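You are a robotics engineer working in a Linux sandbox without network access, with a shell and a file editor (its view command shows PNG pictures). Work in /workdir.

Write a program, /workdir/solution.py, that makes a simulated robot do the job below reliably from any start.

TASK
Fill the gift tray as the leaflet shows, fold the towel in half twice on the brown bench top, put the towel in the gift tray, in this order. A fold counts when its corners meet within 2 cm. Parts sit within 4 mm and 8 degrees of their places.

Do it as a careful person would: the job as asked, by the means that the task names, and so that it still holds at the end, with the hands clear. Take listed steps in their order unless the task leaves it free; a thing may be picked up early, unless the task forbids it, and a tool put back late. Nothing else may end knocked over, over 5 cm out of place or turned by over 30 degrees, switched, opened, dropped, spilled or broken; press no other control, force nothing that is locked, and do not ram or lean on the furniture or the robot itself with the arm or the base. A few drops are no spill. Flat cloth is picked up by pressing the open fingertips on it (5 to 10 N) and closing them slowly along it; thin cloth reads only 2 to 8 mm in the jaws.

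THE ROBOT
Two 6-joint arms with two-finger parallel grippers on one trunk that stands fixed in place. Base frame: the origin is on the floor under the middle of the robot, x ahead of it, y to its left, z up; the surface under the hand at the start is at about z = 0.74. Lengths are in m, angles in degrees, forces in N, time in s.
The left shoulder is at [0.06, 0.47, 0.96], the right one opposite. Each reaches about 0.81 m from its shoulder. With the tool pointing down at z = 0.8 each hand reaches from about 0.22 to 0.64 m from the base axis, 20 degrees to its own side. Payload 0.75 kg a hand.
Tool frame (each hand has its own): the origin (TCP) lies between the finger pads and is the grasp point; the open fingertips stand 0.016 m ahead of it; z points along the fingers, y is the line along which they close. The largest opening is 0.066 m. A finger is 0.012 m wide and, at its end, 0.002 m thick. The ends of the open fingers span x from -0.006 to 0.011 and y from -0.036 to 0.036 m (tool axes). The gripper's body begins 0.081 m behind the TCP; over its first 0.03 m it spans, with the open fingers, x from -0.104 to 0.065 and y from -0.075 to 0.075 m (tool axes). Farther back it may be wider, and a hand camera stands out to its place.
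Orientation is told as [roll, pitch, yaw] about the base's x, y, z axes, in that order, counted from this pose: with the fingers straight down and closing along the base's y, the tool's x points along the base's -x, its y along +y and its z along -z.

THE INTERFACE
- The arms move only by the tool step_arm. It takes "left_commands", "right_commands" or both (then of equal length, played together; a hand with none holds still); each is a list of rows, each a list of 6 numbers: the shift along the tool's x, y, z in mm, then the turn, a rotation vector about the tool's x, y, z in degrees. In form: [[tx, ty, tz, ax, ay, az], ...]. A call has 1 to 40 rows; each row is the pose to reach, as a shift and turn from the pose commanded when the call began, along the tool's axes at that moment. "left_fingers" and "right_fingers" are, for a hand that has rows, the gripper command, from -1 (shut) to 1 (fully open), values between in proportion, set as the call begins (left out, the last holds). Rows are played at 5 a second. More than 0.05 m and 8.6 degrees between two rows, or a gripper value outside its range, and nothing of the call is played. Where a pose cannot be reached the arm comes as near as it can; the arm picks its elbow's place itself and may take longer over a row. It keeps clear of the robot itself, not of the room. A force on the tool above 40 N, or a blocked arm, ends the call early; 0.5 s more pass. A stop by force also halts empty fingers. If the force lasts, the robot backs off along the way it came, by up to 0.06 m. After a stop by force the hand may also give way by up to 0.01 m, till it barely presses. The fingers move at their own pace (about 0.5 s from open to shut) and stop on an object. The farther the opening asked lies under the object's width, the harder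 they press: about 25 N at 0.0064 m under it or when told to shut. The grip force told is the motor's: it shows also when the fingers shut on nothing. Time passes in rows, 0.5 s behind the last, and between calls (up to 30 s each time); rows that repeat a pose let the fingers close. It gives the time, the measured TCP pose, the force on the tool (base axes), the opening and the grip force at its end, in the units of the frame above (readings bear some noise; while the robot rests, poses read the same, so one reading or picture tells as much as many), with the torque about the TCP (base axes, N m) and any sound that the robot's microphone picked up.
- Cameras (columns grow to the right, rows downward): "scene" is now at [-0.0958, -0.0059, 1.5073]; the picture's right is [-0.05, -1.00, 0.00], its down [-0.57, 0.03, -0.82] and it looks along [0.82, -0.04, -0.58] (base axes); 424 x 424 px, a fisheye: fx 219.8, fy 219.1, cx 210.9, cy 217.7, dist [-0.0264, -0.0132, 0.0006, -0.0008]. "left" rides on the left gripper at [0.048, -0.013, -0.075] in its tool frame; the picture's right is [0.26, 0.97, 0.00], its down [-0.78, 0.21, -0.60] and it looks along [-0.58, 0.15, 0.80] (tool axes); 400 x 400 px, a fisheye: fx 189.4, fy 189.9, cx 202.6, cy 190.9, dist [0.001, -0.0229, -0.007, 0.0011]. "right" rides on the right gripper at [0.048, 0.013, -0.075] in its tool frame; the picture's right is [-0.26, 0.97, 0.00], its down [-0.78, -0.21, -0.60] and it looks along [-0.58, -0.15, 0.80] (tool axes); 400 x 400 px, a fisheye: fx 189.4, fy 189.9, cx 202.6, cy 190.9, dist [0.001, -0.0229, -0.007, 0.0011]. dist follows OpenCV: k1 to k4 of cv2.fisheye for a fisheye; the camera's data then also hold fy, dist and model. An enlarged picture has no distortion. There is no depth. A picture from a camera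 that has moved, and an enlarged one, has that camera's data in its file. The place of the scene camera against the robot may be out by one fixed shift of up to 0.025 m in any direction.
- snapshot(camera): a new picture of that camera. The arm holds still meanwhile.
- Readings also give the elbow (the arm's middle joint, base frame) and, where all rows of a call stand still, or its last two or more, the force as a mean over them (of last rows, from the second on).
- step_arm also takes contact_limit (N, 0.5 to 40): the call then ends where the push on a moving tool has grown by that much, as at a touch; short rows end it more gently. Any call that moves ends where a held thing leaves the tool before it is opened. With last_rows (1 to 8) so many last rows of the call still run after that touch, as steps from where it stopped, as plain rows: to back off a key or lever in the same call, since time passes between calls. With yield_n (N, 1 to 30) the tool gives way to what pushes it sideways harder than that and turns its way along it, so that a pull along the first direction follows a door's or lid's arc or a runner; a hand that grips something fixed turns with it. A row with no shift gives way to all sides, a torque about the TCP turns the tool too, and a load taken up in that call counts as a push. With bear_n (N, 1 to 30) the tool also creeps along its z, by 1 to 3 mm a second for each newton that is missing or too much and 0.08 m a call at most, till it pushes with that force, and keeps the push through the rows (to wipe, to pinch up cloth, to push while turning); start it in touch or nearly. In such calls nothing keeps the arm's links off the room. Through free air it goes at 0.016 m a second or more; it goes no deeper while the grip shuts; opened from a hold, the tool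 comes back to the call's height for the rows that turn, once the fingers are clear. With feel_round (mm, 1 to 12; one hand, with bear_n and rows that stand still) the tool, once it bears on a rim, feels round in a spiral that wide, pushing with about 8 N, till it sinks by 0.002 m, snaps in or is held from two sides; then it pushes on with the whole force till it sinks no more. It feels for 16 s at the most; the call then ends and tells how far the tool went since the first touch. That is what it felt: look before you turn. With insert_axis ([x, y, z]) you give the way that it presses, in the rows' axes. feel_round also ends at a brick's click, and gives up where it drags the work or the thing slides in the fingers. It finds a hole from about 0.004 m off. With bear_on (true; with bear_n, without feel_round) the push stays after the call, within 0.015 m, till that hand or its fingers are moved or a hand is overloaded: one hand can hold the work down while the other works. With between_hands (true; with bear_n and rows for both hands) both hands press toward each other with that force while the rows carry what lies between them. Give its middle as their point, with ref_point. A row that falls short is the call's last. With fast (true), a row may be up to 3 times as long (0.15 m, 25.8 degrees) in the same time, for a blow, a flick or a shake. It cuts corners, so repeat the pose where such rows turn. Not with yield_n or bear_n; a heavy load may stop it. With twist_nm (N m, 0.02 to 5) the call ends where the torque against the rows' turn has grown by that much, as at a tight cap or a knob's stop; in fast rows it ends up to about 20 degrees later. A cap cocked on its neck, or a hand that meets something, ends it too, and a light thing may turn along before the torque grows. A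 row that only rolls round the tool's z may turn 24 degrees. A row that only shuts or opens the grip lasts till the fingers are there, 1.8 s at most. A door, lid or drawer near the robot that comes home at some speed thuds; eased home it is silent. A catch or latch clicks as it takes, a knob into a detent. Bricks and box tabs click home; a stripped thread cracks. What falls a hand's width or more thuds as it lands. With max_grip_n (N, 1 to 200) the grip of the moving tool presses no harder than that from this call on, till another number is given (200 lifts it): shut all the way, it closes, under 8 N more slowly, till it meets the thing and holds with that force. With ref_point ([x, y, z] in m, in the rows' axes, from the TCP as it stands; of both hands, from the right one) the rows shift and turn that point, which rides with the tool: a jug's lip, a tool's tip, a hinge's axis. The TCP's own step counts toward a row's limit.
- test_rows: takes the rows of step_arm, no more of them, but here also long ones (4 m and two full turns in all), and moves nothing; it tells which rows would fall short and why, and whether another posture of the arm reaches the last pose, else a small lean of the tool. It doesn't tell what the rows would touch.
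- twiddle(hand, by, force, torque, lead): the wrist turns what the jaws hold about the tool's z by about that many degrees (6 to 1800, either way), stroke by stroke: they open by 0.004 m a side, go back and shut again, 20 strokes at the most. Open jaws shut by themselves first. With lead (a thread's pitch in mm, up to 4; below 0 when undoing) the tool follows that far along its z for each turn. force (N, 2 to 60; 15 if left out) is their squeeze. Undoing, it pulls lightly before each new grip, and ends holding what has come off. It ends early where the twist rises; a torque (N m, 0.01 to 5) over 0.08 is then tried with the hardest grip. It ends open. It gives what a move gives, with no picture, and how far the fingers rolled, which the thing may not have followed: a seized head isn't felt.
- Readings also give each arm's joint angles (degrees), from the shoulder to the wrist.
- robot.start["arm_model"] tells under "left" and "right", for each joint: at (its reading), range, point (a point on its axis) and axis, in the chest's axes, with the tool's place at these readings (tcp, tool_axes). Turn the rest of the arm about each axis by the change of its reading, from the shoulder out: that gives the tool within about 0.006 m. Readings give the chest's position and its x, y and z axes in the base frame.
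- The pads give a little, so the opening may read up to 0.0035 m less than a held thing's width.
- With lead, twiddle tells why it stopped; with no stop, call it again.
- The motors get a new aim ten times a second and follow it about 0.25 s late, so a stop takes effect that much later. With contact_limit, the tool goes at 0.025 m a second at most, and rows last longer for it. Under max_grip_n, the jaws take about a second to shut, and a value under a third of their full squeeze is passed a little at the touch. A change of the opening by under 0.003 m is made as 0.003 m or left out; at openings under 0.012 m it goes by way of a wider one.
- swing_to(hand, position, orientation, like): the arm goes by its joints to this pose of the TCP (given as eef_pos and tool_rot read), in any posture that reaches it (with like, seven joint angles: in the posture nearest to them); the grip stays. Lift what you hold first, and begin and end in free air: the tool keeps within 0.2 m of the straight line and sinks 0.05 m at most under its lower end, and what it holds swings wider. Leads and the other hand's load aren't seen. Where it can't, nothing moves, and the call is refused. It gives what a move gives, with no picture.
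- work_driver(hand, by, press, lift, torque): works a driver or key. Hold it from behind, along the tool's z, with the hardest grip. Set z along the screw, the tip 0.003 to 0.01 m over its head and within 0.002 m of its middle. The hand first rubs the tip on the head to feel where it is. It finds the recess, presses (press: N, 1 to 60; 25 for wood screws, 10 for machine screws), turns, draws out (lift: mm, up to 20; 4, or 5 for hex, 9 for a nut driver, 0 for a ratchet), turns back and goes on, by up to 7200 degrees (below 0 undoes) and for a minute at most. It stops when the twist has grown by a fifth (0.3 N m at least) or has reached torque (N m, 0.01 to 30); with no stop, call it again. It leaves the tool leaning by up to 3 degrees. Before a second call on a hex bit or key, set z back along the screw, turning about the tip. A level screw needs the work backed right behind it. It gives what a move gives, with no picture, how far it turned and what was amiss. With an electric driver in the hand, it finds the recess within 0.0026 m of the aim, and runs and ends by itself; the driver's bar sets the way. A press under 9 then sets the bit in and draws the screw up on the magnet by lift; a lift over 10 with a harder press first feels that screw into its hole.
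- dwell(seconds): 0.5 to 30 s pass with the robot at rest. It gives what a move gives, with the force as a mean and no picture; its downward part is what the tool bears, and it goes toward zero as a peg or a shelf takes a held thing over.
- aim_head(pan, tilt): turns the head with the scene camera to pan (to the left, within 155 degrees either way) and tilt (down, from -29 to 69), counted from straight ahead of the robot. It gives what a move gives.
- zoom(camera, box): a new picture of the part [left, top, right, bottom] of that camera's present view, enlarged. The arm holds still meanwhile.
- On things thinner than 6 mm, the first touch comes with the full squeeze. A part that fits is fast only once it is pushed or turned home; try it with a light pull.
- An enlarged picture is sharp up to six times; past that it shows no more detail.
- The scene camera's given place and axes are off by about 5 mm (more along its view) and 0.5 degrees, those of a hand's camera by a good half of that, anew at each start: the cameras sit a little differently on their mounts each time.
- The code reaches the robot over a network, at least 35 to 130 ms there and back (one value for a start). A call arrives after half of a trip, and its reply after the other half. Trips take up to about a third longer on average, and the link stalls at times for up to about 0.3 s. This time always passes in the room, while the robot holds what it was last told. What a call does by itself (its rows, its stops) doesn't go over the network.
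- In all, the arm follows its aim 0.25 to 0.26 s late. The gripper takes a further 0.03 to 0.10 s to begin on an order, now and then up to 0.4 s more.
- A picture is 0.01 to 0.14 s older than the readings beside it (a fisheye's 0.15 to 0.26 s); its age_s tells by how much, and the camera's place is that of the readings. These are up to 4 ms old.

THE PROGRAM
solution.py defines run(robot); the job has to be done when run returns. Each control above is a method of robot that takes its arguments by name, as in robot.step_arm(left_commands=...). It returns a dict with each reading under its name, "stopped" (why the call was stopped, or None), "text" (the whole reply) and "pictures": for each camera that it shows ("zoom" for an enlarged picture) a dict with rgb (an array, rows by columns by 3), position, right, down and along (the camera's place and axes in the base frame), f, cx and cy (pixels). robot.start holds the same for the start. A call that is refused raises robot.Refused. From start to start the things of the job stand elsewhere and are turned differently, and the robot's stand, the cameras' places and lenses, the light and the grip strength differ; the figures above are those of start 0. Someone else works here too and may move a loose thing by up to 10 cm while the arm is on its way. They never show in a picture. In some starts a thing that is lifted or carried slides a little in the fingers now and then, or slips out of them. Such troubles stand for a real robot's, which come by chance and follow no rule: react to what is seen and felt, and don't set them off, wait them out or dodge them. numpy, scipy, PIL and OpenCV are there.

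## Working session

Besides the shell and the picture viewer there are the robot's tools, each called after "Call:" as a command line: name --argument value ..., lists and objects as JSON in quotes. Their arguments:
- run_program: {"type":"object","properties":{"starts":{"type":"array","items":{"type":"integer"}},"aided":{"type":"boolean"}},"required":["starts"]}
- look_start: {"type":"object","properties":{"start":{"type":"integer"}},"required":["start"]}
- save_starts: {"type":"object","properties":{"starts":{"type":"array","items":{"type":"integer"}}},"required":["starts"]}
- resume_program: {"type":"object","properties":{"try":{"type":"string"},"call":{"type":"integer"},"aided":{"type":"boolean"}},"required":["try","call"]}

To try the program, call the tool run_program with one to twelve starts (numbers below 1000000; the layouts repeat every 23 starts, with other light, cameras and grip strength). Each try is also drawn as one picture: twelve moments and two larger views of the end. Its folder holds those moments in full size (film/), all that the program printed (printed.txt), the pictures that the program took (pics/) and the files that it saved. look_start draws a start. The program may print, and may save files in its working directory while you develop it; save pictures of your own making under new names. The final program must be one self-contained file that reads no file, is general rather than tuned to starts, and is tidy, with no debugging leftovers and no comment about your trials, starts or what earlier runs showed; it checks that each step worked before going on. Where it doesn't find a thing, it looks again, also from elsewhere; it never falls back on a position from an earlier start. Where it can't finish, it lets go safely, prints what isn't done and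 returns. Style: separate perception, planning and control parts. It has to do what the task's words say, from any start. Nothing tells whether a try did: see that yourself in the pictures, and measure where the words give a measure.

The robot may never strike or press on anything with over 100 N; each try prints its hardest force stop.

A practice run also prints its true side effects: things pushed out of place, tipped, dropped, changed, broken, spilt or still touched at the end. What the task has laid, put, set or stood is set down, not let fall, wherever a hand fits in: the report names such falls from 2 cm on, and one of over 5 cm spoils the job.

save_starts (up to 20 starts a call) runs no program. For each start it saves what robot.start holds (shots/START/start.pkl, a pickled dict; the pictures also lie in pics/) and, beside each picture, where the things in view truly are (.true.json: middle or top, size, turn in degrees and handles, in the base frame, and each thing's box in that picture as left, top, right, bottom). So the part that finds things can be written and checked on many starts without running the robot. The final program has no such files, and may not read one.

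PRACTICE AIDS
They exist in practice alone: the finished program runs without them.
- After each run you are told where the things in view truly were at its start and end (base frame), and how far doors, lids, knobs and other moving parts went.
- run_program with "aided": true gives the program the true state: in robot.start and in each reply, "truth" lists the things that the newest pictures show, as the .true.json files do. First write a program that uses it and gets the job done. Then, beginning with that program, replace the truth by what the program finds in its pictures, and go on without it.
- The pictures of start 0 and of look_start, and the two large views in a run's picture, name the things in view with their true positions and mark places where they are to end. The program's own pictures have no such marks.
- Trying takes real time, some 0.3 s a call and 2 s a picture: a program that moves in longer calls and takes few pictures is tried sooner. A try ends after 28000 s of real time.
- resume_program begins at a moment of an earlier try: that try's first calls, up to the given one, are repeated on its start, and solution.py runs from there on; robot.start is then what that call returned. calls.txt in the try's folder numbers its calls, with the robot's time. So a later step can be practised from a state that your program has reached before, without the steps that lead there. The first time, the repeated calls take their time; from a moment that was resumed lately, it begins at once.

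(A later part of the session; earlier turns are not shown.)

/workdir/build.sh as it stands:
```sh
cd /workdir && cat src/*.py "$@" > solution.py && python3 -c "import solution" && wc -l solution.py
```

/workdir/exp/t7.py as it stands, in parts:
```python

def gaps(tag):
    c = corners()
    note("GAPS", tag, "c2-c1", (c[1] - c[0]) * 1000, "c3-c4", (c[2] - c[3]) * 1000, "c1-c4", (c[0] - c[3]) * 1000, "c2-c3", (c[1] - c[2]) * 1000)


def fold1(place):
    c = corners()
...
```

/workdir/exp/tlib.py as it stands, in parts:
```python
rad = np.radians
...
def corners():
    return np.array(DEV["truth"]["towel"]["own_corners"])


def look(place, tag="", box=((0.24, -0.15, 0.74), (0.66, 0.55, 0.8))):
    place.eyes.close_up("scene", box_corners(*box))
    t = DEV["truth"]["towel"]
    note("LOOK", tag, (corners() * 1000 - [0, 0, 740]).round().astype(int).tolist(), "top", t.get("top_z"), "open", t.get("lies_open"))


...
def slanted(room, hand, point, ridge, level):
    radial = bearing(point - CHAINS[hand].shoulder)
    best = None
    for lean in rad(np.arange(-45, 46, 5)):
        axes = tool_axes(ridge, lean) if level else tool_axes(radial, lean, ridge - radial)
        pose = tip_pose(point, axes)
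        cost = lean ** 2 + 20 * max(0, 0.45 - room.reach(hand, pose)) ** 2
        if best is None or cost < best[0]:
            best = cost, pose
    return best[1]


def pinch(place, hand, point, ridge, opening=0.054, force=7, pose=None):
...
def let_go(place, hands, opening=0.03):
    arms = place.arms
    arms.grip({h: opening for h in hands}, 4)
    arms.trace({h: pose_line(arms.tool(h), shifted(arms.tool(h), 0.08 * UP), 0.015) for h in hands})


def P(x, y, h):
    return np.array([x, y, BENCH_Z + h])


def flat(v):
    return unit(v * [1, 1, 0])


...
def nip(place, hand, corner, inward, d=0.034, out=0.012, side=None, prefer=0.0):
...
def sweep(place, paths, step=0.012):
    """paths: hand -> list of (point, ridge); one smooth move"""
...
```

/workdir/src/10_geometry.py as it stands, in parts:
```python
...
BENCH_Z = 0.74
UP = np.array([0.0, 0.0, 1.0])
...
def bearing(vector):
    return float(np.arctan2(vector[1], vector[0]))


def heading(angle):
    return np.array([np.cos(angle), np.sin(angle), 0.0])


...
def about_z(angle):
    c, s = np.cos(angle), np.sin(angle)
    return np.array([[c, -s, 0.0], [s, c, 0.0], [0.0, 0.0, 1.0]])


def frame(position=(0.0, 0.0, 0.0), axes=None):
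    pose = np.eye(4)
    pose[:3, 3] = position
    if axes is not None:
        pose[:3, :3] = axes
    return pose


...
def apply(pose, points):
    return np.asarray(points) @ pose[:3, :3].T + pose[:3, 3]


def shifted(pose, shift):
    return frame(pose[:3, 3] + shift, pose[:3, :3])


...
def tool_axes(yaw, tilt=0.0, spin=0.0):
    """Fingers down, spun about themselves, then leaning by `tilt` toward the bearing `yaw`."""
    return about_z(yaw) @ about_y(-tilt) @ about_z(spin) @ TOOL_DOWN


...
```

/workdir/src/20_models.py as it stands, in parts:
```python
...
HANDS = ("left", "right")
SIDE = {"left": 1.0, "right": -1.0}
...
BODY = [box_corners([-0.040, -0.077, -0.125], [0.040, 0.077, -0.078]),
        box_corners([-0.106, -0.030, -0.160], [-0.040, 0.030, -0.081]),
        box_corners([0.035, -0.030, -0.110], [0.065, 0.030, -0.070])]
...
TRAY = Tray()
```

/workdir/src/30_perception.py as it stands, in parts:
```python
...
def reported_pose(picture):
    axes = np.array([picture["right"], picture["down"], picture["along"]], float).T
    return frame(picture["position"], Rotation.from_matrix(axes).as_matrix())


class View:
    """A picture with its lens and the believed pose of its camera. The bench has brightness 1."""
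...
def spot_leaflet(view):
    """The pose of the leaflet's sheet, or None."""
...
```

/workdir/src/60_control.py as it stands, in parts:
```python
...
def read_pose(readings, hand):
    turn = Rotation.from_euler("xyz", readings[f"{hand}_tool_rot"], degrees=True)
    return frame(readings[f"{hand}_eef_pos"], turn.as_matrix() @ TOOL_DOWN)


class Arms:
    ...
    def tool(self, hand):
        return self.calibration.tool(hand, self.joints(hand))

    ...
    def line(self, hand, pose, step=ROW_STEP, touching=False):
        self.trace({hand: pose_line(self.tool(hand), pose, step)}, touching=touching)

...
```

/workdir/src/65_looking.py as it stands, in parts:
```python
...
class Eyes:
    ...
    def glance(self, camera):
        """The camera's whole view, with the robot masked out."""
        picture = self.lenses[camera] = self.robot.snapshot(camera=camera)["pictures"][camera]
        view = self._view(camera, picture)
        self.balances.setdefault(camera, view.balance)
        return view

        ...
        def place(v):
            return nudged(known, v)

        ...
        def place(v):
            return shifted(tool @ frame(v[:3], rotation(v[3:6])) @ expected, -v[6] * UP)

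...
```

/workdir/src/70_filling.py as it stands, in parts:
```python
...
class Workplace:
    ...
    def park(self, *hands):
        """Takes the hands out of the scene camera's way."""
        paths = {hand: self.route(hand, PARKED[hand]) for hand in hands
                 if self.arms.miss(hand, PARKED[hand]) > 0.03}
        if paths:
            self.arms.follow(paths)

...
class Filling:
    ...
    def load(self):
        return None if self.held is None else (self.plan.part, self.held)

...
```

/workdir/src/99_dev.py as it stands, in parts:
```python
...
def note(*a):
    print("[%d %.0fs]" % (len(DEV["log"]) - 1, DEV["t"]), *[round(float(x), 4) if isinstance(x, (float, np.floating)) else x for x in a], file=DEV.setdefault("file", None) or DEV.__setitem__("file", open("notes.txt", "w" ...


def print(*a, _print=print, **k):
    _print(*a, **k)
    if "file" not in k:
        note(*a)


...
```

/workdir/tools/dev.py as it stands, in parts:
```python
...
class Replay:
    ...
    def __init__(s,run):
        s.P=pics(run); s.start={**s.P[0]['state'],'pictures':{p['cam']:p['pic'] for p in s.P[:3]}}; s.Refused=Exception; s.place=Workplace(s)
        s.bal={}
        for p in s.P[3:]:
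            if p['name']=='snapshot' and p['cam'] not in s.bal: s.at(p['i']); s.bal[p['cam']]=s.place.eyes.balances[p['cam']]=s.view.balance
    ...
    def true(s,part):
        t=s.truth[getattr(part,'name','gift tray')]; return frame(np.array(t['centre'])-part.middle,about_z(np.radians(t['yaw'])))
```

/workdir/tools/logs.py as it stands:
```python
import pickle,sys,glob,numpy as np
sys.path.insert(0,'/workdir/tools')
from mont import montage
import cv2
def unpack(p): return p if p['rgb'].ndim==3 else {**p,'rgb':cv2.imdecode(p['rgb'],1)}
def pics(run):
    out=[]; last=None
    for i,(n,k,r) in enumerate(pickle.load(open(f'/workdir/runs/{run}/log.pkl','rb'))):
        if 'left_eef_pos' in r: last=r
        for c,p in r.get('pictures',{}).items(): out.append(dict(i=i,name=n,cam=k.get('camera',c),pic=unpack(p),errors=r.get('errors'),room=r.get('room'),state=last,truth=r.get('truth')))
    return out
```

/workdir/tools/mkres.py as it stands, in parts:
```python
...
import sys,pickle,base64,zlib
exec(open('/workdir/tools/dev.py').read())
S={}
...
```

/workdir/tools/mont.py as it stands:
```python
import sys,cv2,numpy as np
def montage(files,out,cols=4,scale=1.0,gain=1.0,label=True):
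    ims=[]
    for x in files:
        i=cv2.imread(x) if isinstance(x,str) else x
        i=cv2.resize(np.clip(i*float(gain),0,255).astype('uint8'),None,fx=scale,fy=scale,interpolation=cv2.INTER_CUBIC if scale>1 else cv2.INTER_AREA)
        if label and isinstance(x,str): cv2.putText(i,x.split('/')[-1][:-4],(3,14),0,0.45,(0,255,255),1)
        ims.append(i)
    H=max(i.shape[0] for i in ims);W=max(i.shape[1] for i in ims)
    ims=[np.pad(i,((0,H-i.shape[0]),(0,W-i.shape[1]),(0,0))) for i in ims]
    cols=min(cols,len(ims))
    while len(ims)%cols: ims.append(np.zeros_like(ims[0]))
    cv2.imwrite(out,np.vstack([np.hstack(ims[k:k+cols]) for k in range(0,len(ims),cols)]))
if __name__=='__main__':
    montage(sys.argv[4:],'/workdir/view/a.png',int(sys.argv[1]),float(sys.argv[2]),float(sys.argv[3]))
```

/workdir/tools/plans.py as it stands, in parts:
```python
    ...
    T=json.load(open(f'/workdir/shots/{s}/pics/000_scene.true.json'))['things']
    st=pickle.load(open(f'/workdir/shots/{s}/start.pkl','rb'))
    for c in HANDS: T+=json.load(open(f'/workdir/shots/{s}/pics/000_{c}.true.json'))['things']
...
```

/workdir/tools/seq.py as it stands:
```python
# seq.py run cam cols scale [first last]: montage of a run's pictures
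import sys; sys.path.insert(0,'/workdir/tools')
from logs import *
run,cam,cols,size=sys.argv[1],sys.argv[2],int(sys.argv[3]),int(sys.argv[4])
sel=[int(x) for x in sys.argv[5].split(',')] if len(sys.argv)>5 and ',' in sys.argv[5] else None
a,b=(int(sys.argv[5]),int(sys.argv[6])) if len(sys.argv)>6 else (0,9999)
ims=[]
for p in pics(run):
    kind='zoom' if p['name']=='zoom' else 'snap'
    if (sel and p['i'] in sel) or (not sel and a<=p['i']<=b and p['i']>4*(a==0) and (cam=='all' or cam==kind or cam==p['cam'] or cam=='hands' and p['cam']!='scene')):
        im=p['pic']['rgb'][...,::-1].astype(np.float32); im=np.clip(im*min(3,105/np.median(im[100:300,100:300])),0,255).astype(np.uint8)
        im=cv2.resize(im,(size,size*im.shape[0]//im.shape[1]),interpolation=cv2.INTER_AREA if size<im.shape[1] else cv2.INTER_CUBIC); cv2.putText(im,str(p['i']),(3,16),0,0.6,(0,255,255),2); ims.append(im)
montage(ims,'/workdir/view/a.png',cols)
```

View /workdir/view/a.png

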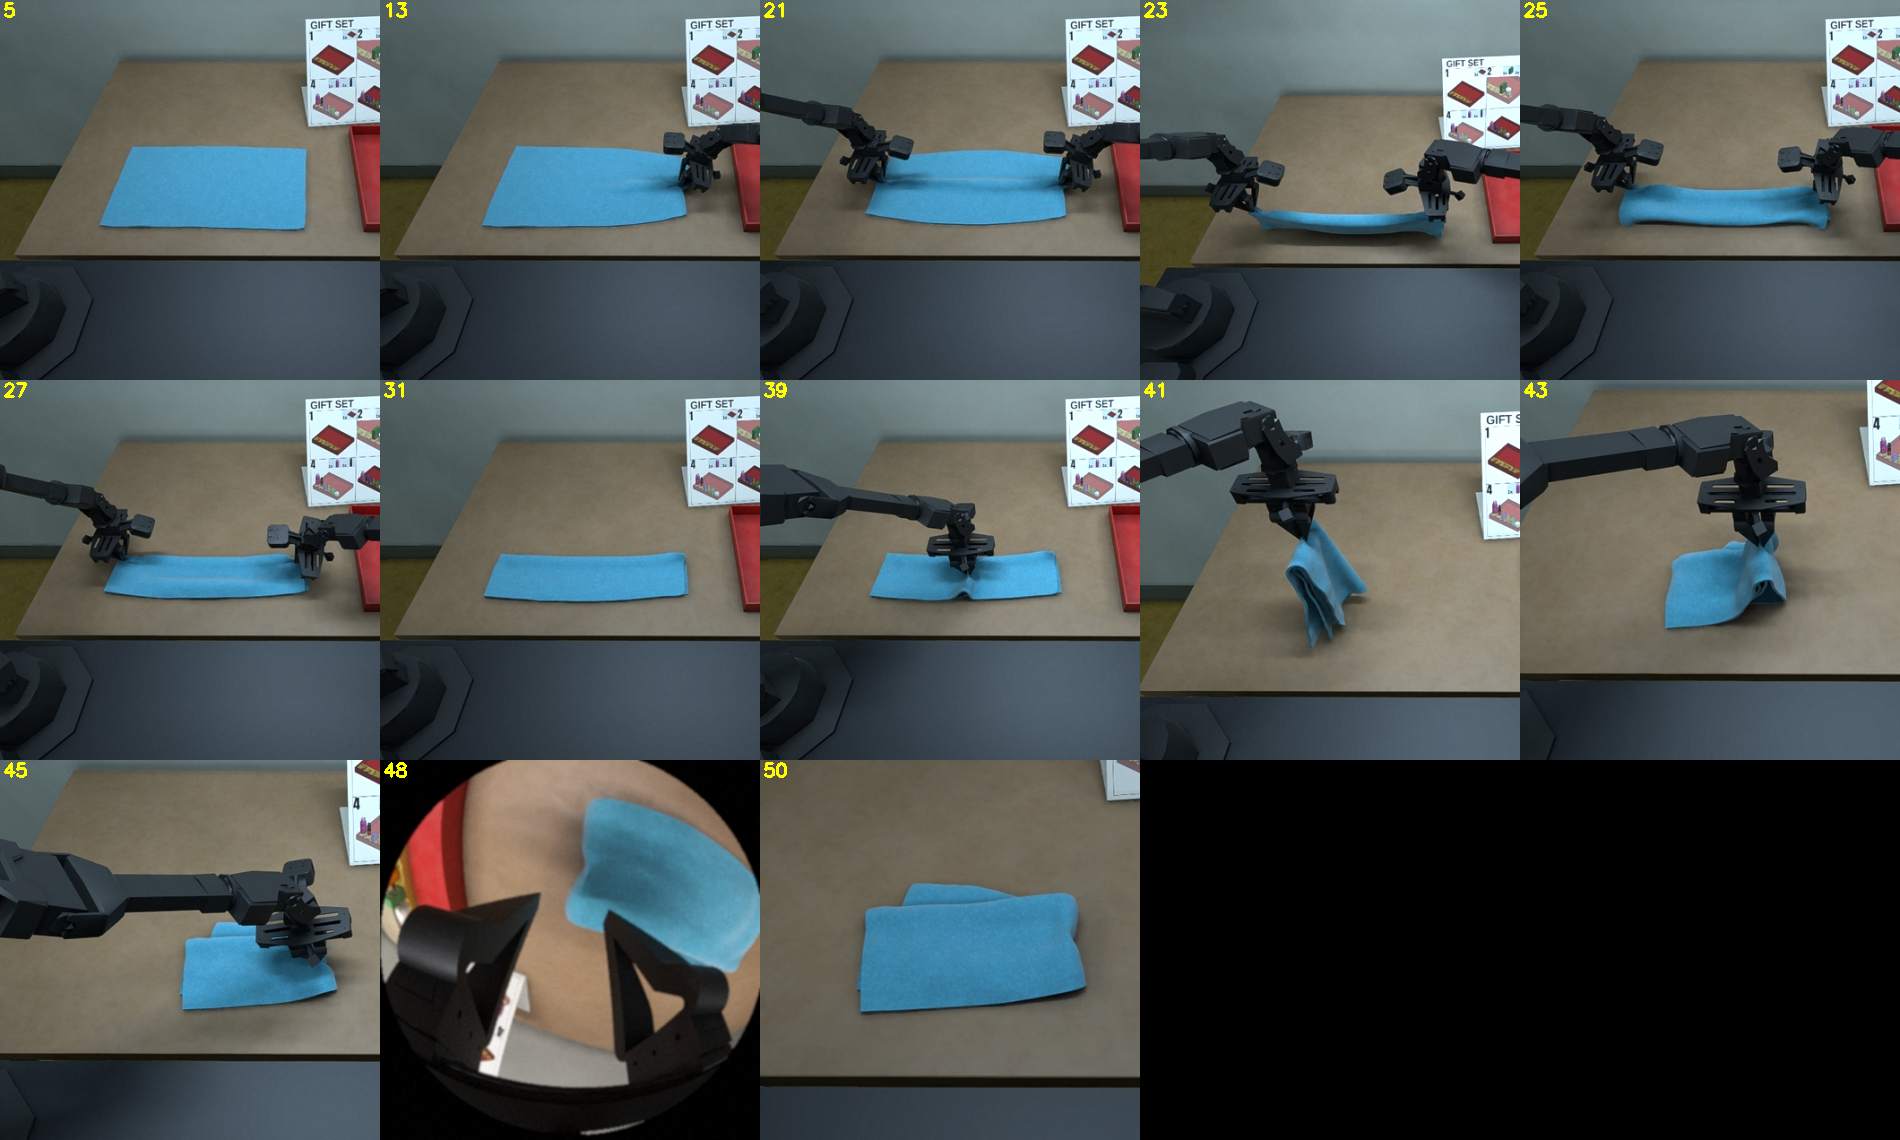

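```bash
cd /workdir; sed -n 1,135p src/20_models.py; grep -n "class Leaflet" -A32 src/20_models.py; grep -n "class Tray" -A30 src/20_models.py; cat shots/0/pics/*scene*.true.json | head -c 2500
```

```text
# ======================================================================================
# Models: the robot and the things of the job
# ======================================================================================

HANDS = ("left", "right")
SIDE = {"left": 1.0, "right": -1.0}
FULL_OPENING = 0.066


class Chain:
    """Kinematics of one arm: waist, shoulder, elbow and a spherical wrist (radians)."""

    UPPER, FORE, HAND = 0.3059, 0.3, 0.1997
    UPPER_RISE = np.arctan2(0.3, 0.06)
    MOUNT = np.array([[0.0, 0.0, 1.0], [0.0, 1.0, 0.0], [-1.0, 0.0, 0.0]])
    LIMITS = np.radians([[-170, 170], [-100, 67], [22, 160], [-120, 120], [10, 122], [-168, 168]])

    def __init__(self, hand):
        self.sign = -SIDE[hand]
        self.shoulder = np.array([0.06, 0.47 * SIDE[hand], 0.96])

    def links(self, q):
        """Elbow, wrist and tool pose at these joint angles."""
        waist = about_z(self.sign * q[0])
        elbow = self.shoulder + self.UPPER * (waist @ about_y(q[1] - self.UPPER_RISE))[:, 0]
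        axes = waist @ about_y(q[1] + q[2] - np.pi / 2)
        wrist = elbow + self.FORE * axes[:, 0]
        axes = axes @ about_x(self.sign * q[3]) @ about_y(q[4]) @ about_x(self.sign * q[5])
        return elbow, wrist, frame(wrist + self.HAND * axes[:, 0], axes @ self.MOUNT)

    def forward(self, q):
        return self.links(q)[2]

    def backward(self, pose):
        """Joint angles for a tool pose; the arm stretches toward one that is too far."""
        wrist = pose[:3, 3] - self.HAND * pose[:3, 2] - self.shoulder
        span = min(np.linalg.norm(wrist), self.UPPER + self.FORE - 1e-6)
        azimuth, rise = bearing(wrist), np.arctan2(wrist[2], np.hypot(wrist[0], wrist[1]))
        excess = self.UPPER ** 2 - self.FORE ** 2
        upper = rise + np.arccos(min(1.0, (span ** 2 + excess) / (2 * self.UPPER * span)))
        fore = rise - np.arccos(min(1.0, (span ** 2 - excess) / (2 * self.FORE * span)))
        turn = (about_z(azimuth) @ about_y(-fore)).T @ pose[:3, :3] @ self.MOUNT.T
        return np.array([self.sign * azimuth, self.UPPER_RISE - upper,
                         np.pi / 2 - self.UPPER_RISE + upper - fore,
                         self.sign * np.arctan2(turn[1, 0], -turn[2, 0]),
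                         np.arccos(np.clip(turn[0, 0], -1.0, 1.0)),
                         self.sign * np.arctan2(turn[0, 1], turn[0, 2])])

    def margin(self, q):
        """How far the joints stay from their limits; below 0 the posture is out of reach."""
        return float(min((q - self.LIMITS[:, 0]).min(), (self.LIMITS[:, 1] - q).min()))

    def limited(self, q):
        return np.clip(q, self.LIMITS[:, 0] + 0.05, self.LIMITS[:, 1] - 0.05)


CHAINS = {hand: Chain(hand) for hand in HANDS}

# One finger as (tool x, distance outward from the jaw's face, tool z) in mm: blade and root.
FINGER = [np.array(piece) / 1000 for piece in (
    [(10, 0, 16), (-4, 0, 18), (10, 3, 16), (-4, 3, 18), (-27, 5, -55), (-27, 12, -55),
     (20, 4, -42), (22, 27, -42), (0, 28, -55)],
    [(26, 5, -44), (28, 31, -42), (26, 5, -60), (28, 33, -60), (-27, 5, -55), (-27, 30, -55),
     (-14, 3, -74), (-14, 34, -74), (14, 3, -74), (14, 34, -74)])]


# The gripper's rail, its bracket and its camera.
BODY = [box_corners([-0.040, -0.077, -0.125], [0.040, 0.077, -0.078]),
        box_corners([-0.106, -0.030, -0.160], [-0.040, 0.030, -0.081]),
        box_corners([0.035, -0.030, -0.110], [0.065, 0.030, -0.070])]
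WRIST_RADIUS = 0.045


def finger_pieces(opening):
    """Convex pieces of both fingers in the tool frame."""
    return [(piece + [0.0, opening / 2, 0.0]) * [1.0, side, 1.0]
            for side in (-1.0, 1.0) for piece in FINGER]


def scattered(piece, spacing):
    """Points about `spacing` apart that fill a convex piece, its corners among them."""
    points = np.vstack([piece, *(between(a, b, 1 + int(np.linalg.norm(a - b) / spacing))
                                 for a, b in itertools.combinations(piece, 2))])
    return points[np.unique(np.round(points / spacing), axis=0, return_index=True)[1]]


@functools.cache
def gripper_points(opening):
    """Points on the gripper in the tool frame."""
    return np.vstack([*(scattered(piece, 0.007) for piece in finger_pieces(opening)),
                      *(scattered(piece, 0.013) for piece in BODY)])


def arm_pieces(hand, joints, opening):
    """Convex pieces that together cover an arm, in the base frame."""
    chain = CHAINS[hand]
    elbow, wrist, tool = chain.links(joints)
    knob = WRIST_RADIUS * np.vstack([np.eye(3), -np.eye(3)])
    spine = [chain.shoulder - 0.2 * UP, chain.shoulder, elbow, wrist, apply(tool, [0.0, 0.0, -0.13])]
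    return [apply(tool, piece) for piece in finger_pieces(opening) + BODY] + [
        np.vstack([a + knob, b + knob]) for a, b in itertools.pairwise(spine)]


@dataclass
class Edges:
    """Points on a model's edges, each with its direction and the side that it bounds."""
    points: np.ndarray
    along: np.ndarray
    inward: np.ndarray
    kind: np.ndarray

    def subset(self, keep):
        return Edges(self.points[keep], self.along[keep], self.inward[keep], self.kind[keep])


class Part:
    """A part of the gift set. Its frame lies in the middle of its foot, z along its height."""

    OUTLINE, CREASE = range(2)

    def __init__(self, name, colour, pocket, grips, *, profile=None, size=None):
        self.name, self.colour, self.pocket, self.grips = name, colour, pocket, grips
        self.round = profile is not None
        if self.round:
            self.profile = [np.array(piece) / 1000 for piece in profile]
            self.pieces = [np.vstack([radius * circle(40) + z * UP for z, radius in piece])
                           for piece in self.profile]
        else:
            self.pieces = [box_corners([-size[0] / 2, -size[1] / 2, 0.0],
                                       [size[0] / 2, size[1] / 2, size[2]])]
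        self.cloud = np.vstack(self.pieces)
        self.half = self.cloud[:, :2].max(0)
        self.height = self.cloud[:, 2].max()
249:class Leaflet(Part):
250-    """The leaflet's front sheet, which leans back on the far side of the bench."""
251-
252-    LEAN = np.radians(20.0)
253-
254-    def __init__(self):
255-        super().__init__("leaflet", "paper", None, (), size=(0.002, 0.42, 0.295))
256-
257-    def edges(self, eye, spacing=0.01):
258-        return super().edges(eye, spacing)
259-
260-    def patches(self, eye):
261-        edges = self.edges(eye, 0.025)
262-        points = np.vstack([edges.points + edges.inward * step for step in (0.01, 0.04, -0.02)])
263-        return [(self.colour, points, np.repeat([1.0, 0.6, -0.6], len(edges.points)))]
264-
265-    def distance(self, points):
266-        return super().distance(np.concatenate([np.minimum(points[..., :1], 0.0),
267-                                                points[..., 1:]], -1))
268-
269-
270-LEAFLET = Leaflet()
271-
272-
273-class Tray:
274-    """The gift tray. Its frame lies in the middle of its foot; the row of pockets is at -x."""
275-
276-    HALF = np.array([0.125, 0.160])
277-    INNER = HALF - 0.004
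278-    HEIGHT, FLOOR = 0.040, 0.004
279-    ROW_X, ROW_FRONT, ROW_TOP, POCKET_TOP = -0.088, -0.055, 0.0262, 0.0282
280-    PLAY = 0.0026
281-    BAY = np.array([(ROW_FRONT + INNER[0]) / 2, 0.0, FLOOR])
273:class Tray:
274-    """The gift tray. Its frame lies in the middle of its foot; the row of pockets is at -x."""
275-
276-    HALF = np.array([0.125, 0.160])
277-    INNER = HALF - 0.004
278-    HEIGHT, FLOOR = 0.040, 0.004
279-    ROW_X, ROW_FRONT, ROW_TOP, POCKET_TOP = -0.088, -0.055, 0.0262, 0.0282
280-    PLAY = 0.0026
281-    BAY = np.array([(ROW_FRONT + INNER[0]) / 2, 0.0, FLOOR])
282-    TOP, FOOT, SHELL, RIM = range(4)
283-
284-    def __init__(self):
285-        self.pieces = [box_corners([*-self.HALF, 0.0], [*self.HALF, self.HEIGHT])]
286-        self.middle, self.bounds = UP * self.HEIGHT / 2, self.pieces[0]
287-        self._lines = []
288-        for part in PARTS:
289-            self._add_pocket(part)
290-        self._add_row()
291-        self._add_walls()
292-        *fields, self._faces = map(np.concatenate, zip(*self._lines))
293-        self._edges = Edges(*fields)
294-
295-    def seat(self, part):
296-        """The pose of a part in its pocket."""
297-        return frame([self.ROW_X, part.pocket, self.FLOOR])
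298-
299-    def _add(self, points, along, inward, kind, face=UP):
300-        self._lines.append((points, *(np.broadcast_to(v, points.shape) for v in (along, inward)),
301-                            np.full(len(points), kind), np.broadcast_to(face, points.shape)))
302-
303-    def _add_line(self, start, end, spacing, inward, kind, face=UP):
{"time_s": 0.0, "things": [{"name": "gift tray", "centre": [0.55, -0.398, 0.76], "size": [0.25, 0.32, 0.04], "yaw": 172.0, "tilt": 0, "foot_top_z": [0.74, 0.78], "box": [247, 243, 323, 294]}, {"name": "hair mask jar", "centre": [0.303, -0.225, 0.765], "size": [0.05, 0.05, 0.05], "yaw": 142.0, "tilt": 0, "foot_top_z": [0.74, 0.79], "box": [250, 306, 266, 324]}, {"name": "shampoo bar box", "centre": [0.496, 0.064, 0.775], "size": [0.054, 0.025, 0.07], "yaw": -3.0, "tilt": 0, "foot_top_z": [0.74, 0.81], "box": [179, 269, 188, 289]}, {"name": "hair oil bottle", "centre": [0.472, -0.166, 0.785], "size": [0.032, 0.031, 0.091], "yaw": 153.0, "tilt": 0, "foot_top_z": [0.74, 0.831], "box": [233, 271, 241, 289]}, {"name": "hair tie box", "centre": [0.487, -0.057, 0.78], "size": [0.042, 0.02, 0.08], "yaw": -56.0, "tilt": 0, "foot_top_z": [0.74, 0.82], "box": [206, 269, 216, 288]}, {"name": "hair mist bottle", "centre": [0.552, -0.065, 0.789], "size": [0.024, 0.023, 0.098], "yaw": -114.0, "tilt": 0, "foot_top_z": [0.74, 0.838], "box": [210, 258, 215, 272]}, {"name": "conditioner bottle", "centre": [0.604, 0.025, 0.799], "size": [0.04, 0.039, 0.118], "yaw": -84.0, "tilt": 0, "foot_top_z": [0.74, 0.858]}, {"name": "towel", "centre": [0.405, 0.247, 0.758], "corners": [[0.282, 0.316, 0.754], [0.341, 0.088, 0.743], [0.572, 0.179, 0.743], [0.469, 0.309, 0.743]], "top_z": 0.808, "own_corners": [[0.282, 0.316, 0.754], [0.403, 0.266, 0.743], [0.572, 0.179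, 0.743], [0.341, 0.088, 0.743]], "lies_open": 0.37, "box": [112, 268, 178, 328]}, {"name": "brown bench top", "top": [0.605, 0.02, 0.74], "size": [1.23, 0.74], "yaw": -90.0}, {"name": "gift tray", "top": [0.517, -0.393, 0.744], "size": [0.172, 0.308], "yaw": 172.0}]}
```

```bash
cd /workdir; cat > /tmp/lay.py <<'EOF'
exec(open('/workdir/tools/dev.py').read())
LAY={}
for s in range(23):
    st=pickle.load(open(f'/workdir/shots/{s}/start.pkl','rb'))
    T=json.load(open(glob.glob(f'/workdir/shots/{s}/pics/*scene*.true.json')[0]))['things']
    tr=[t for t in T if t['name']=='gift tray' and 'centre' in t][0]
    b=[t for t in T if t['name']=='brown bench top'][0]
    tw=[t for t in T if t['name']=='towel'][0]
    pic=st['pictures']['scene']; v=View(pic,reported_pose(pic))
    lf=spot_leaflet(v)
    pose=frame(tr['centre'][:2]+[0.74],about_z(np.radians(tr['yaw'])))
    c=apply(pose,TRAY.bounds)[::2,:2]
    l=apply(lf,[[0,-.21,0],[0,.21,0]])[:,:2] if lf is not None else None
    LAY[s]=dict(tray=pose,leaflet=lf,edge=b['top'][0]-b['size'][1]/2,left=b['top'][1]+b['size'][0]/2,towel=np.array(tw['own_corners']))
    o=np.argsort(-c[:,1])[:2]
    print(s,'edge %.3f left %.3f'%(LAY[s]['edge'],LAY[s]['left']),'yaw',tr['yaw'],'tray-left corners',(c[o]*1000).round().astype(int).tolist(),'leaf',None if l is None else (l*1000).round().astype(int).tolist(),(np.array(tw['own_corners'])[[0,2,3],:2]*1000).astype(int).tolist())
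pickle.dump(LAY,open('/workdir/tools/layouts.pkl','wb'))
EOF
python3 /tmp/lay.py
```

```text
0 edge 0.235 left 0.635 yaw 172.0 tray-left corners [[448, -222], [696, -257]] leaf [[763, -435], [719, -17]] [[282, 316], [572, 179], [341, 88]]
1 edge 0.285 left 0.735 yaw -95.0 tray-left corners [[384, -129], [702, -156]] leaf [[859, -321], [777, 91]] [[395, 468], [653, 297], [413, 232]]
2 edge 0.235 left 0.635 yaw 91.0 tray-left corners [[607, -158], [287, -164]] leaf [[667, -464], [640, -45]] [[321, 422], [549, 191], [300, 170]]
3 edge 0.285 left 0.685 yaw 5.0 tray-left corners [[625, -130], [376, -152]] leaf [[708, -373], [780, 41]] [[343, 429], [618, 245], [375, 184]]
4 edge 0.235 left 0.635 yaw -142.0 tray-left corners [[478, -160], [281, -314]] leaf [[707, -502], [721, -82]] [[314, 411], [562, 206], [317, 168]]
5 edge 0.235 left 0.635 yaw -97.0 tray-left corners [[369, -216], [687, -255]] leaf [[774, -459], [739, -40]] [[336, 363], [623, 232], [390, 140]]
6 edge 0.235 left 0.635 yaw 79.0 tray-left corners [[320, -198], [634, -259]] leaf [[745, -496], [733, -76]] [[261, 330], [527, 227], [339, 105]]
7 edge 0.235 left 0.635 yaw 92.0 tray-left corners [[647, -230], [327, -242]] leaf [[753, -502], [707, -85]] [[295, 322], [604, 210], [375, 106]]
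8 edge 0.235 left 0.535 yaw -64.0 tray-left corners [[564, -309], [276, -449]] leaf [[757, -640], [690, -226]] [[380, 271], [594, 53], [385, 18]]
9 edge 0.235 left 0.535 yaw -96.0 tray-left corners [[306, -262], [624, -295]] leaf [[793, -581], [712, -169]] [[245, 245], [526, 79], [287, 11]]
10 edge 0.235 left 0.635 yaw -5.0 tray-left corners [[366, -176], [615, -198]] leaf [[731, -394], [700, 25]] [[275, 381], [523, 168], [274, 146]]
11 edge 0.235 left 0.735 yaw -159.0 tray-left corners [[548, -82], [315, -171]] leaf [[707, -366], [691, 54]] [[304, 456], [578, 286], [340, 218]]
12 edge 0.185 left 0.735 yaw -90.0 tray-left corners [[588, -121], [268, -121]] leaf [[617, -427], [651, -8]] [[257, 470], [459, 218], [216, 231]]
13 edge 0.285 left 0.685 yaw -116.0 tray-left corners [[467, -89], [755, -229]] leaf [[819, -417], [829, 3]] [[465, 442], [659, 185], [413, 217]]
14 edge 0.235 left 0.585 yaw 24.0 tray-left corners [[512, -201], [284, -303]] leaf [[741, -592], [709, -173]] [[300, 320], [547, 107], [299, 88]]
15 edge 0.185 left 0.685 yaw -88.0 tray-left corners [[592, -170], [272, -182]] leaf [[711, -483], [657, -66]] [[296, 407], [577, 243], [338, 172]]
16 edge 0.235 left 0.635 yaw -73.0 tray-left corners [[596, -159], [290, -252]] leaf None [[350, 345], [623, 212], [414, 121]]
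17 edge 0.235 left 0.585 yaw 8.0 tray-left corners [[639, -250], [391, -285]] leaf [[716, -439], [711, -19]] [[294, 315], [559, 156], [341, 86]]
18 edge 0.235 left 0.635 yaw -85.0 tray-left corners [[596, -194], [278, -221]] leaf None [[255, 351], [505, 228], [316, 116]]
19 edge 0.285 left 0.685 yaw -93.0 tray-left corners [[313, -151], [632, -168]] leaf [[749, -359], [734, 60]] [[417, 432], [669, 255], [422, 202]]
20 edge 0.285 left 0.685 yaw 26.0 tray-left corners [[527, -116], [303, -226]] leaf [[795, -411], [817, 8]] [[397, 395], [685, 253], [453, 162]]
21 edge 0.235 left 0.735 yaw 79.0 tray-left corners [[308, -71], [622, -132]] leaf [[680, -275], [728, 142]] [[353, 523], [507, 255], [285, 289]]
22 edge 0.235 left 0.635 yaw -103.0 tray-left corners [[343, -191], [655, -263]] leaf [[690, -536], [713, -117]] [[248, 324], [530, 169], [297, 93]]
```

```bash
cd /workdir; python3 - <<'EOF'
s=open('exp/tlib.py').read()
s=s.replace("for lean in rad(np.arange(-45, 46, 5)):\n        axes = tool_axes(ridge, lean) if level","for lean in rad(np.arange(-45, 46 + 35 * (point[2] > 0.85), 5)):\n        axes = tool_axes(ridge, lean) if level")
s+='''

def gaps(tag):
    c = corners()
    note("GAPS", tag, "c2-c1", (c[1] - c[0]) * 1000, "c3-c4", (c[2] - c[3]) * 1000, "c1-c4", (c[0] - c[3]) * 1000, "c2-c3", (c[1] - c[2]) * 1000)
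'''
open('exp/tlib.py','w').write(s)
EOF
cat > exp/t8.py <<'EOF'
HIGH = ((0.24, -0.15, 0.74), (0.6, 0.35, 1.25))
LOW = ((0.24, -0.1, 0.74), (0.6, 0.28, 0.85))


def fold1(place):
    c = corners()
    u = flat(c[1] - c[2]); v = np.cross(u, UP)
    nip(place, "right", c[2], bearing(u - v), side=-1)
    place.arms.line("right", shifted(place.arms.tool("right"), -0.02 * v), 0.01)
    look(place, "one")
    c = corners()
    nip(place, "left", c[3], bearing(u + v), side=-1)
    look(place, "pinched")

    def pair(x, y, h, turn, half=0.102):
        side = heading(rad(turn + 90)) * half
        return {"left": (P(x, y, h) + side, rad(turn - 135)), "right": (P(x, y, h) - side, rad(turn - 45))}

    def go(*way, step=0.015):
        keys = [pair(*w) for w in way]
        sweep(place, {h: [k[h] for k in keys] for h in HANDS}, step)

    go((0.42, 0.02, 0.12, 90), (0.41, 0.05, 0.25, 60), (0.38, 0.08, 0.38, 30), (0.33, 0.08, 0.5, 0), step=0.02)
    look(place, "hanging", HIGH)
    x0, y0 = 0.31, 0.08
    go((x0 - 0.02, y0, 0.485, 0), (x0 + 0.04, y0, 0.45, 0), (x0 + 0.15, y0, 0.33, 0), (x0 + 0.25, y0, 0.225, 0))
    look(place, "apex", HIGH)
    for h in (0.16, 0.10, 0.05, 0.012):
        c = corners()
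        mid, u = (c[0] + c[1]) / 2, flat(c[0] - c[1])
        v = np.cross(u, UP)
        p = mid + (0.021 + (h - 0.012)) * v
        go((p[0], p[1], h, np.degrees(bearing(v))))
        look(place, str(h), LOW)
    for hand in HANDS:
        place.eyes.glance(hand)
    let_go(place, HANDS, 0.02)
    place.park(*HANDS)
    look(place, "fold 1", LOW)
    gaps("fold 1")


def fold2(place):
    c = corners()
    u = flat(c[0] - c[1] + c[3] - c[2]); v = np.cross(u, UP)
    pr = c.mean(0) + 0.02 * v
    pl = c.mean(0) + 0.225 * v
    pr[2] = pl[2] = BENCH_Z + 0.006
    pinch(place, "right", pr, bearing(v), 0.06)
    look(place, "one", LOW)
    pinch(place, "left", pl, bearing(v), 0.06)
    look(place, "pinched", LOW)
    half = np.linalg.norm(pl - pr) / 2 - 0.001
    m = (pl + pr) / 2

    def go(*way):
        sweep(place, {h: [(P(x, y, z) + SIDE[h] * half * heading(rad(t)), rad(t)) for x, y, z, t in way] for h in HANDS})

    t0 = np.degrees(bearing(v))
    go((m[0], m[1], 0.06, t0), (m[0], m[1], 0.125, t0), (0.38, 0.08, 0.125, 45), (0.31, 0.08, 0.125, 90))
    look(place, "hanging", LOW)
    gaps("hanging")
    go((0.32, 0.08, 0.1, 90), (0.35, 0.08, 0.085, 90), (0.38, 0.08, 0.05, 90))
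    look(place, "half", LOW)
    go((0.41, 0.08, 0.022, 90), (0.43, 0.08, 0.012, 90))
    look(place, "down", LOW)
    gaps("down")
    let_go(place, HANDS, 0.04)
    place.park(*HANDS)
    look(place, "fold 2", LOW)
    gaps("fold 2")


def experiment(place):
    look(place, "start")
    fold1(place)
    fold2(place)
EOF
sh build.sh exp/tlib.py exp/t8.py
```

```text
2201 solution.py
```

Call:
resume_program --try "019_start2" --call 229 --aided true

```text
start 2: the program ran to its end; ended at 531 s after 45 calls; force stops 1, the hardest at 40 N; side effects: none; picture: runs/022_start2/film.png
truly, at the start (base frame, m): gift tray middle [0.449, -0.286, 0.76], turned 91.0 degrees; hair mask jar middle [0.4, -0.053, 0.765], turned 105.0 degrees; shampoo bar box middle [0.33, -0.08, 0.775], turned -94.0 degrees; hair oil bottle middle [0.508, -0.047, 0.785], turned -54.0 degrees; hair tie box middle [0.509, 0.024, 0.78], turned 73.0 degrees; hair mist bottle middle [0.579, -0.033, 0.789], turned -60.0 degrees; conditioner bottle middle [0.283, 0.023, 0.799], turned -172.0 degrees; towel middle [0.404, 0.303, 0.757], its own corners [[0.321, 0.422, 0.743], [0.415, 0.323, 0.743], [0.549, 0.191, 0.743], [0.3, 0.17, 0.743]], 36% lying open; brown bench top top [0.605, 0.02, 0.74], turned -90.0 degrees; gift tray top [0.449, -0.253, 0.744], turned 91.0 degrees
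truly, at the end (base frame, m): gift tray middle [0.451, -0.285, 0.76], turned 91.0 degrees; hair mask jar middle [0.575, -0.372, 0.769], turned 90.0 degrees; shampoo bar box middle [0.518, -0.372, 0.779], turned -89.0 degrees; hair oil bottle middle [0.47, -0.373, 0.789], turned -100.0 degrees; hair tie box middle [0.423, -0.374, 0.784], turned 91.0 degrees; hair mist bottle middle [0.378, -0.374, 0.793], turned -134.0 degrees; conditioner bottle middle [0.325, -0.375, 0.803], turned 144.0 degrees; towel middle [0.43, 0.108, 0.746], its own corners [[0.328, 0.251, 0.743], [0.293, -0.003, 0.743], [0.3, 0.001, 0.749], [0.335, 0.241, 0.753]], 51% lying open; brown bench top top [0.605, 0.02, 0.74], turned -90.0 degrees; gift tray top [0.451, -0.252, 0.744], turned 91.0 degrees
^^^^^^^^^^^^^^^^
                for hand, path in paths.items()}, openings or {})
                ^^^^^^^^^^^^^^^^^^^^^^^^^^^^^^^^^^^^^^^^^^^^^^^^^
  File "solution.py", line 1381, in _play
    raise Setback(f"the arm {trouble}")
<run_path>.Setback: the arm stopped in row 7 (right hand): the force on the tool passed its limit at 40 N (the readings are from after the stop); the commanded pose is now the measured one
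```

```bash
cd /workdir; grep -v sink runs/022_start2/notes.txt; python3 tools/seq.py 022_start2 all 5 380
```

```text
[5 435s] LOOK start [[302, 467, 6], [555, 464, 4], [548, -34, 3], [296, -21, 8]] top 0.748 open 1.0
[11 454s] pinched right reach 12.4387 tilt 35.1988 width 0.0029 [1.4 1.8 1.4] [-0.8  8.3  2.1]
[14 457s] LOOK one [[308, 449, 5], [564, 443, 4], [528, -28, 13], [314, -39, 8]] top 0.762 open 0.97
[21 476s] pinched left reach 20.3758 tilt 20.38 width 0.0043 [0.  1.2 1.8] [4.5 1.2 2.2]
[23 477s] LOOK pinched [[305, 435, 5], [561, 436, 4], [528, -26, 18], [318, -34, 19]] top 0.768 open 0.99
[25 488s] at [(22, 0.004, [327, 183, 501]), (12, 0.0029, [332, -24, 497])]
[26 488s] LOOK hanging [[402, 225, 53], [360, 10, 24], [330, -17, 494], [319, 182, 507]] top 1.25 open 0.09
[27 496s] at [(25, 0.004, [558, 179, 225]), (25, 0.0029, [564, -24, 225])]
[28 496s] LOOK apex [[335, 252, 3], [296, -2, 3], [562, -19, 221], [552, 176, 233]] top 0.978 open 0.55
[29 499s] at [(33, 0.004, [495, 200, 154]), (25, 0.0029, [470, -2, 160])]
[30 499s] LOOK 0.16 [[335, 252, 3], [296, -2, 3], [468, 2, 156], [491, 198, 163]] top 0.915 open 0.54
[31 502s] at [(33, 0.004, [438, 206, 98]), (25, 0.0029, [408, 7, 96])]
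[32 502s] LOOK 0.1 [[335, 252, 3], [296, -2, 3], [406, 9, 92], [434, 204, 106]] top 0.852 open 0.54
[33 504s] at [(39, 0.004, [388, 213, 48]), (25, 0.0029, [360, 14, 47])]
[34 504s] LOOK 0.05 [[335, 252, 3], [296, -2, 3], [358, 15, 43], [384, 211, 57]] top 0.802 open 0.53
[35 506s] at [(30, 0.004, [352, 218, 11]), (23, 0.0029, [324, 20, 13])]
[36 506s] LOOK 0.012 [[328, 251, 3], [297, -4, 3], [324, 21, 9], [349, 216, 19]] top 0.768 open 0.51
[42 519s] LOOK fold 1 [[328, 251, 3], [293, -3, 3], [300, 1, 9], [335, 241, 13]] top 0.759 open 0.51
[42 519s] GAPS fold 1 c2-c1 [ -35. -254.    0.] c3-c4 [ -35. -240.   -4.] c1-c4 [ -7.  10. -10.] c2-c3 [-7. -4. -6.]
[45 531s] ^^^^^^^^^^^^^^^^
                for hand, path in paths.items()}, openings or {})
                ^^^^^^^^^^^^^^^^^^^^^^^^^^^^^^^^^^^^^^^^^^^^^^^^^
  File "solution.py", line 1381, in _play
    raise Setback(f"the arm {trouble}")
<run_path>.Setback: the arm stopped in row 7 (right hand): the force on the tool passed its limit at 40 N (the readings are from after the stop); the commanded pose is now the measured one

[45 531s] real 358.6102 cpu 1.2384
```

View /workdir/view/a.png

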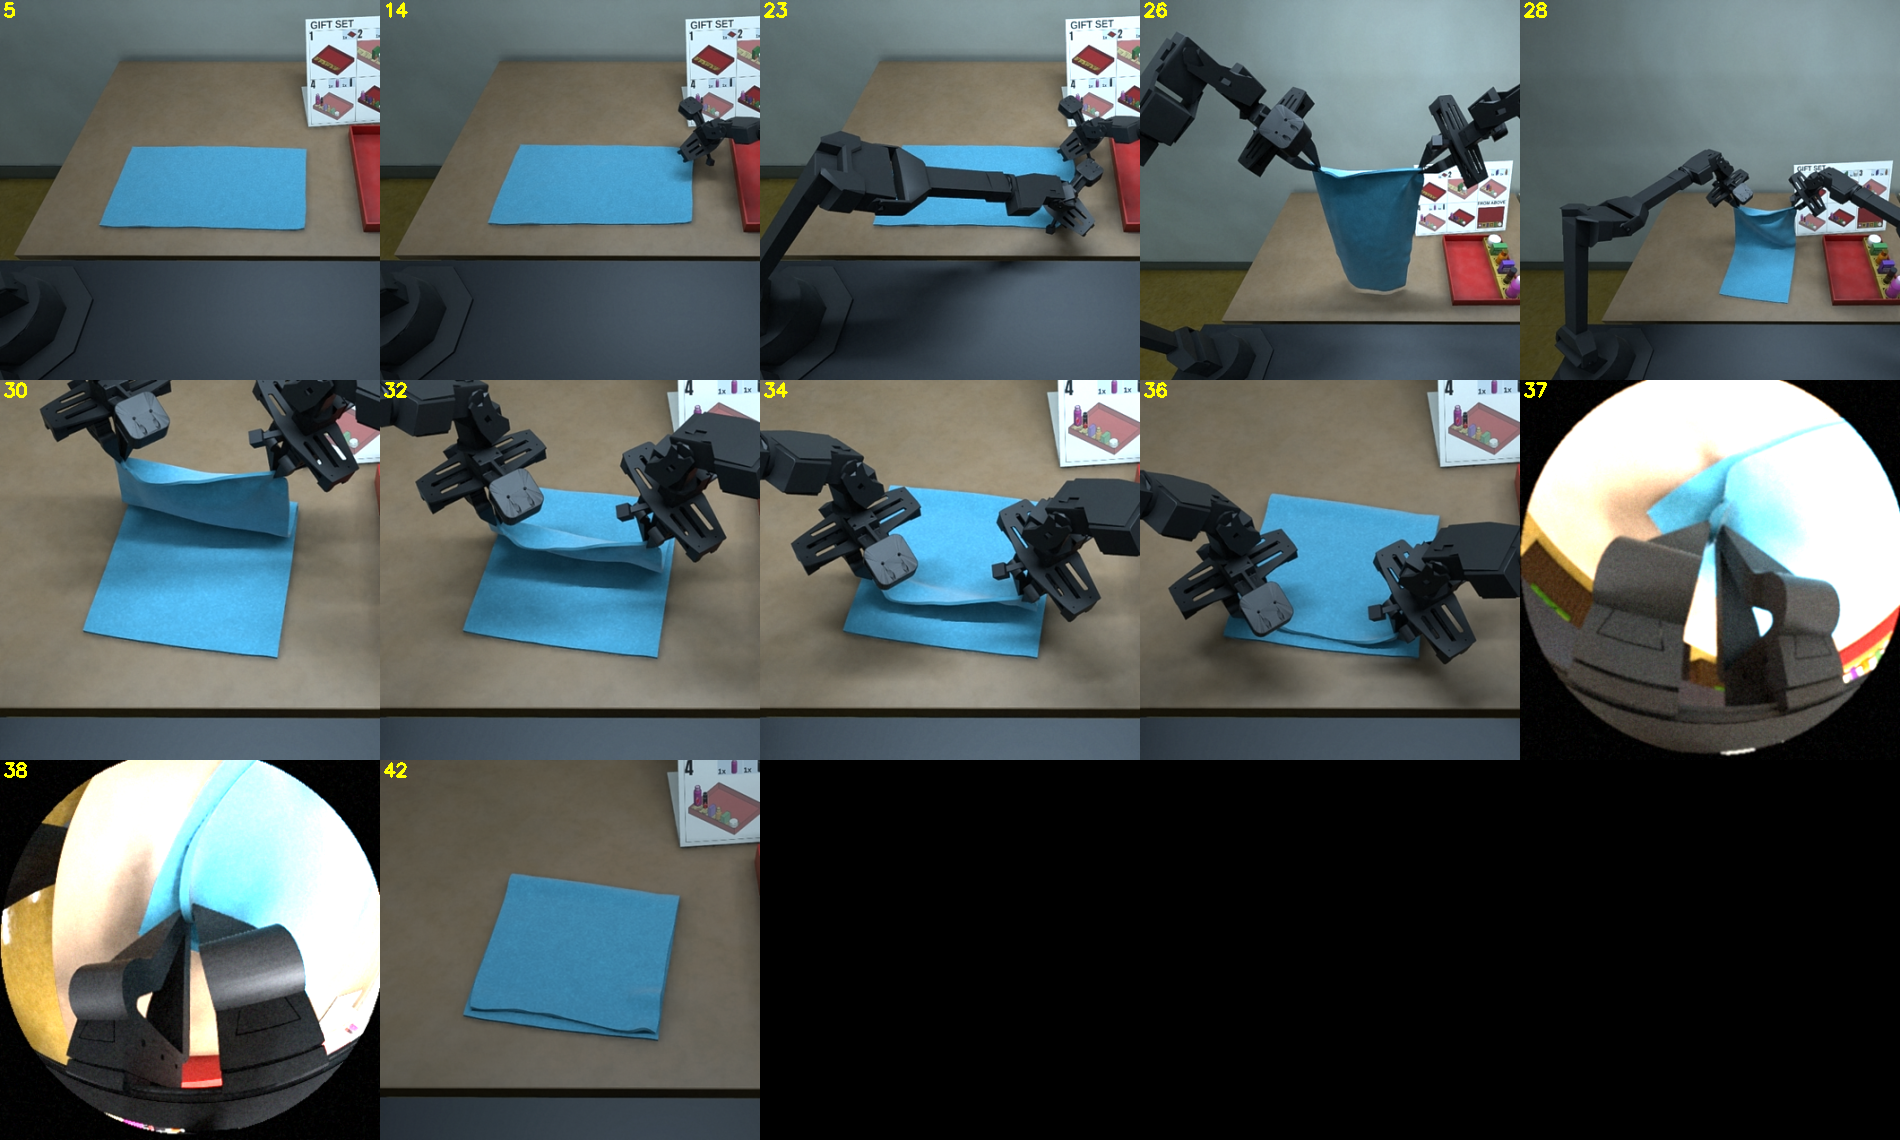

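```bash
cd /workdir; cat > /tmp/q.py <<'EOF'
exec(open('/workdir/tools/dev.py').read())
L=pickle.load(open('/workdir/runs/022_start2/log.pkl','rb'))
for n,kw,r in L[-3:]:
    print(n,{k:(np.array(v).shape if k.endswith('commands') else v) for k,v in kw.items()})
    for k in ('right_eef_pos','right_tool_rot','right_force','right_torque','right_joint angles','right_elbow','stopped'): print('  ',k,r.get(k))
    T=read_pose(r,'right'); print(np.degrees(np.arccos(-T[2,2])))
    for b in BODY: p=apply(T,b); print((p[np.argmin(p[:,2])]*1000))
EOF
python3 /tmp/q.py; ls runs/022_start2/film
```

```text
step_arm {'right_fingers': 0.8181818181818181, 'right_commands': (40, 6)}
   right_eef_pos [0.343, 0.0606, 0.8362]
   right_tool_rot [1.8, 3.6, -9.3]
   right_force [-7.2, -11.8, 0.9]
   right_torque [0.16, -0.15, -0.01]
   right_joint angles [60.6, 67.5, 0.0, 19.5, 4.1, 92.5, 70.1]
   right_elbow [0.2069, -0.2089, 1.0201]
   stopped None
4.024392491789353
[374.2 -25.  909.1]
[447.1  10.6 909.4]
[307.6  33.8 907.3]
step_arm {'right_fingers': 0.8181818181818181, 'right_commands': (4, 6)}
   right_eef_pos [0.3175, 0.0812, 0.8529]
   right_tool_rot [3.9, 2.9, -9.4]
   right_force [-14.3, -29.5, 13.9]
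   right_torque [0.3, -0.01, -0.02]
   right_joint angles [63.7, 67.6, 0.0, 16.1, 4.0, 93.4, 73.4]
   right_elbow [0.193, -0.201, 1.019]
   stopped None
4.858704073996417
[347.1  -6.9 923.4]
[420.1  28.3 926.2]
[280.7  52.1 922.4]
step_arm {'right_commands': (7, 6)}
   right_eef_pos [0.3194, 0.0865, 0.8405]
   right_tool_rot [5.1, 2.9, -9.7]
   right_force [-7.1, -14.4, 0.6]
   right_torque [0.17, -0.16, -0.06]
   right_joint angles [63.6, 67.7, 0.0, 18.5, 4.3, 89.8, 73.5]
   right_elbow [0.193, -0.201, 1.019]
   stopped stopped in row 7 (right hand): the force on the tool passed its limit at 40 N (the readings are from after the stop); the commanded pose is now the measured one
5.864961498827369
[348.2  -3.3 909.2]
[421.4  31.4 913. ]
[282.2  56.2 909.2]
00_434s.png
01_435s.png
02_435s.png
03_435s.png
04_435s.png
05_466s.png
06_466s.png
07_496s.png
08_496s.png
09_528s.png
10_528s.png
11_531s.png
```

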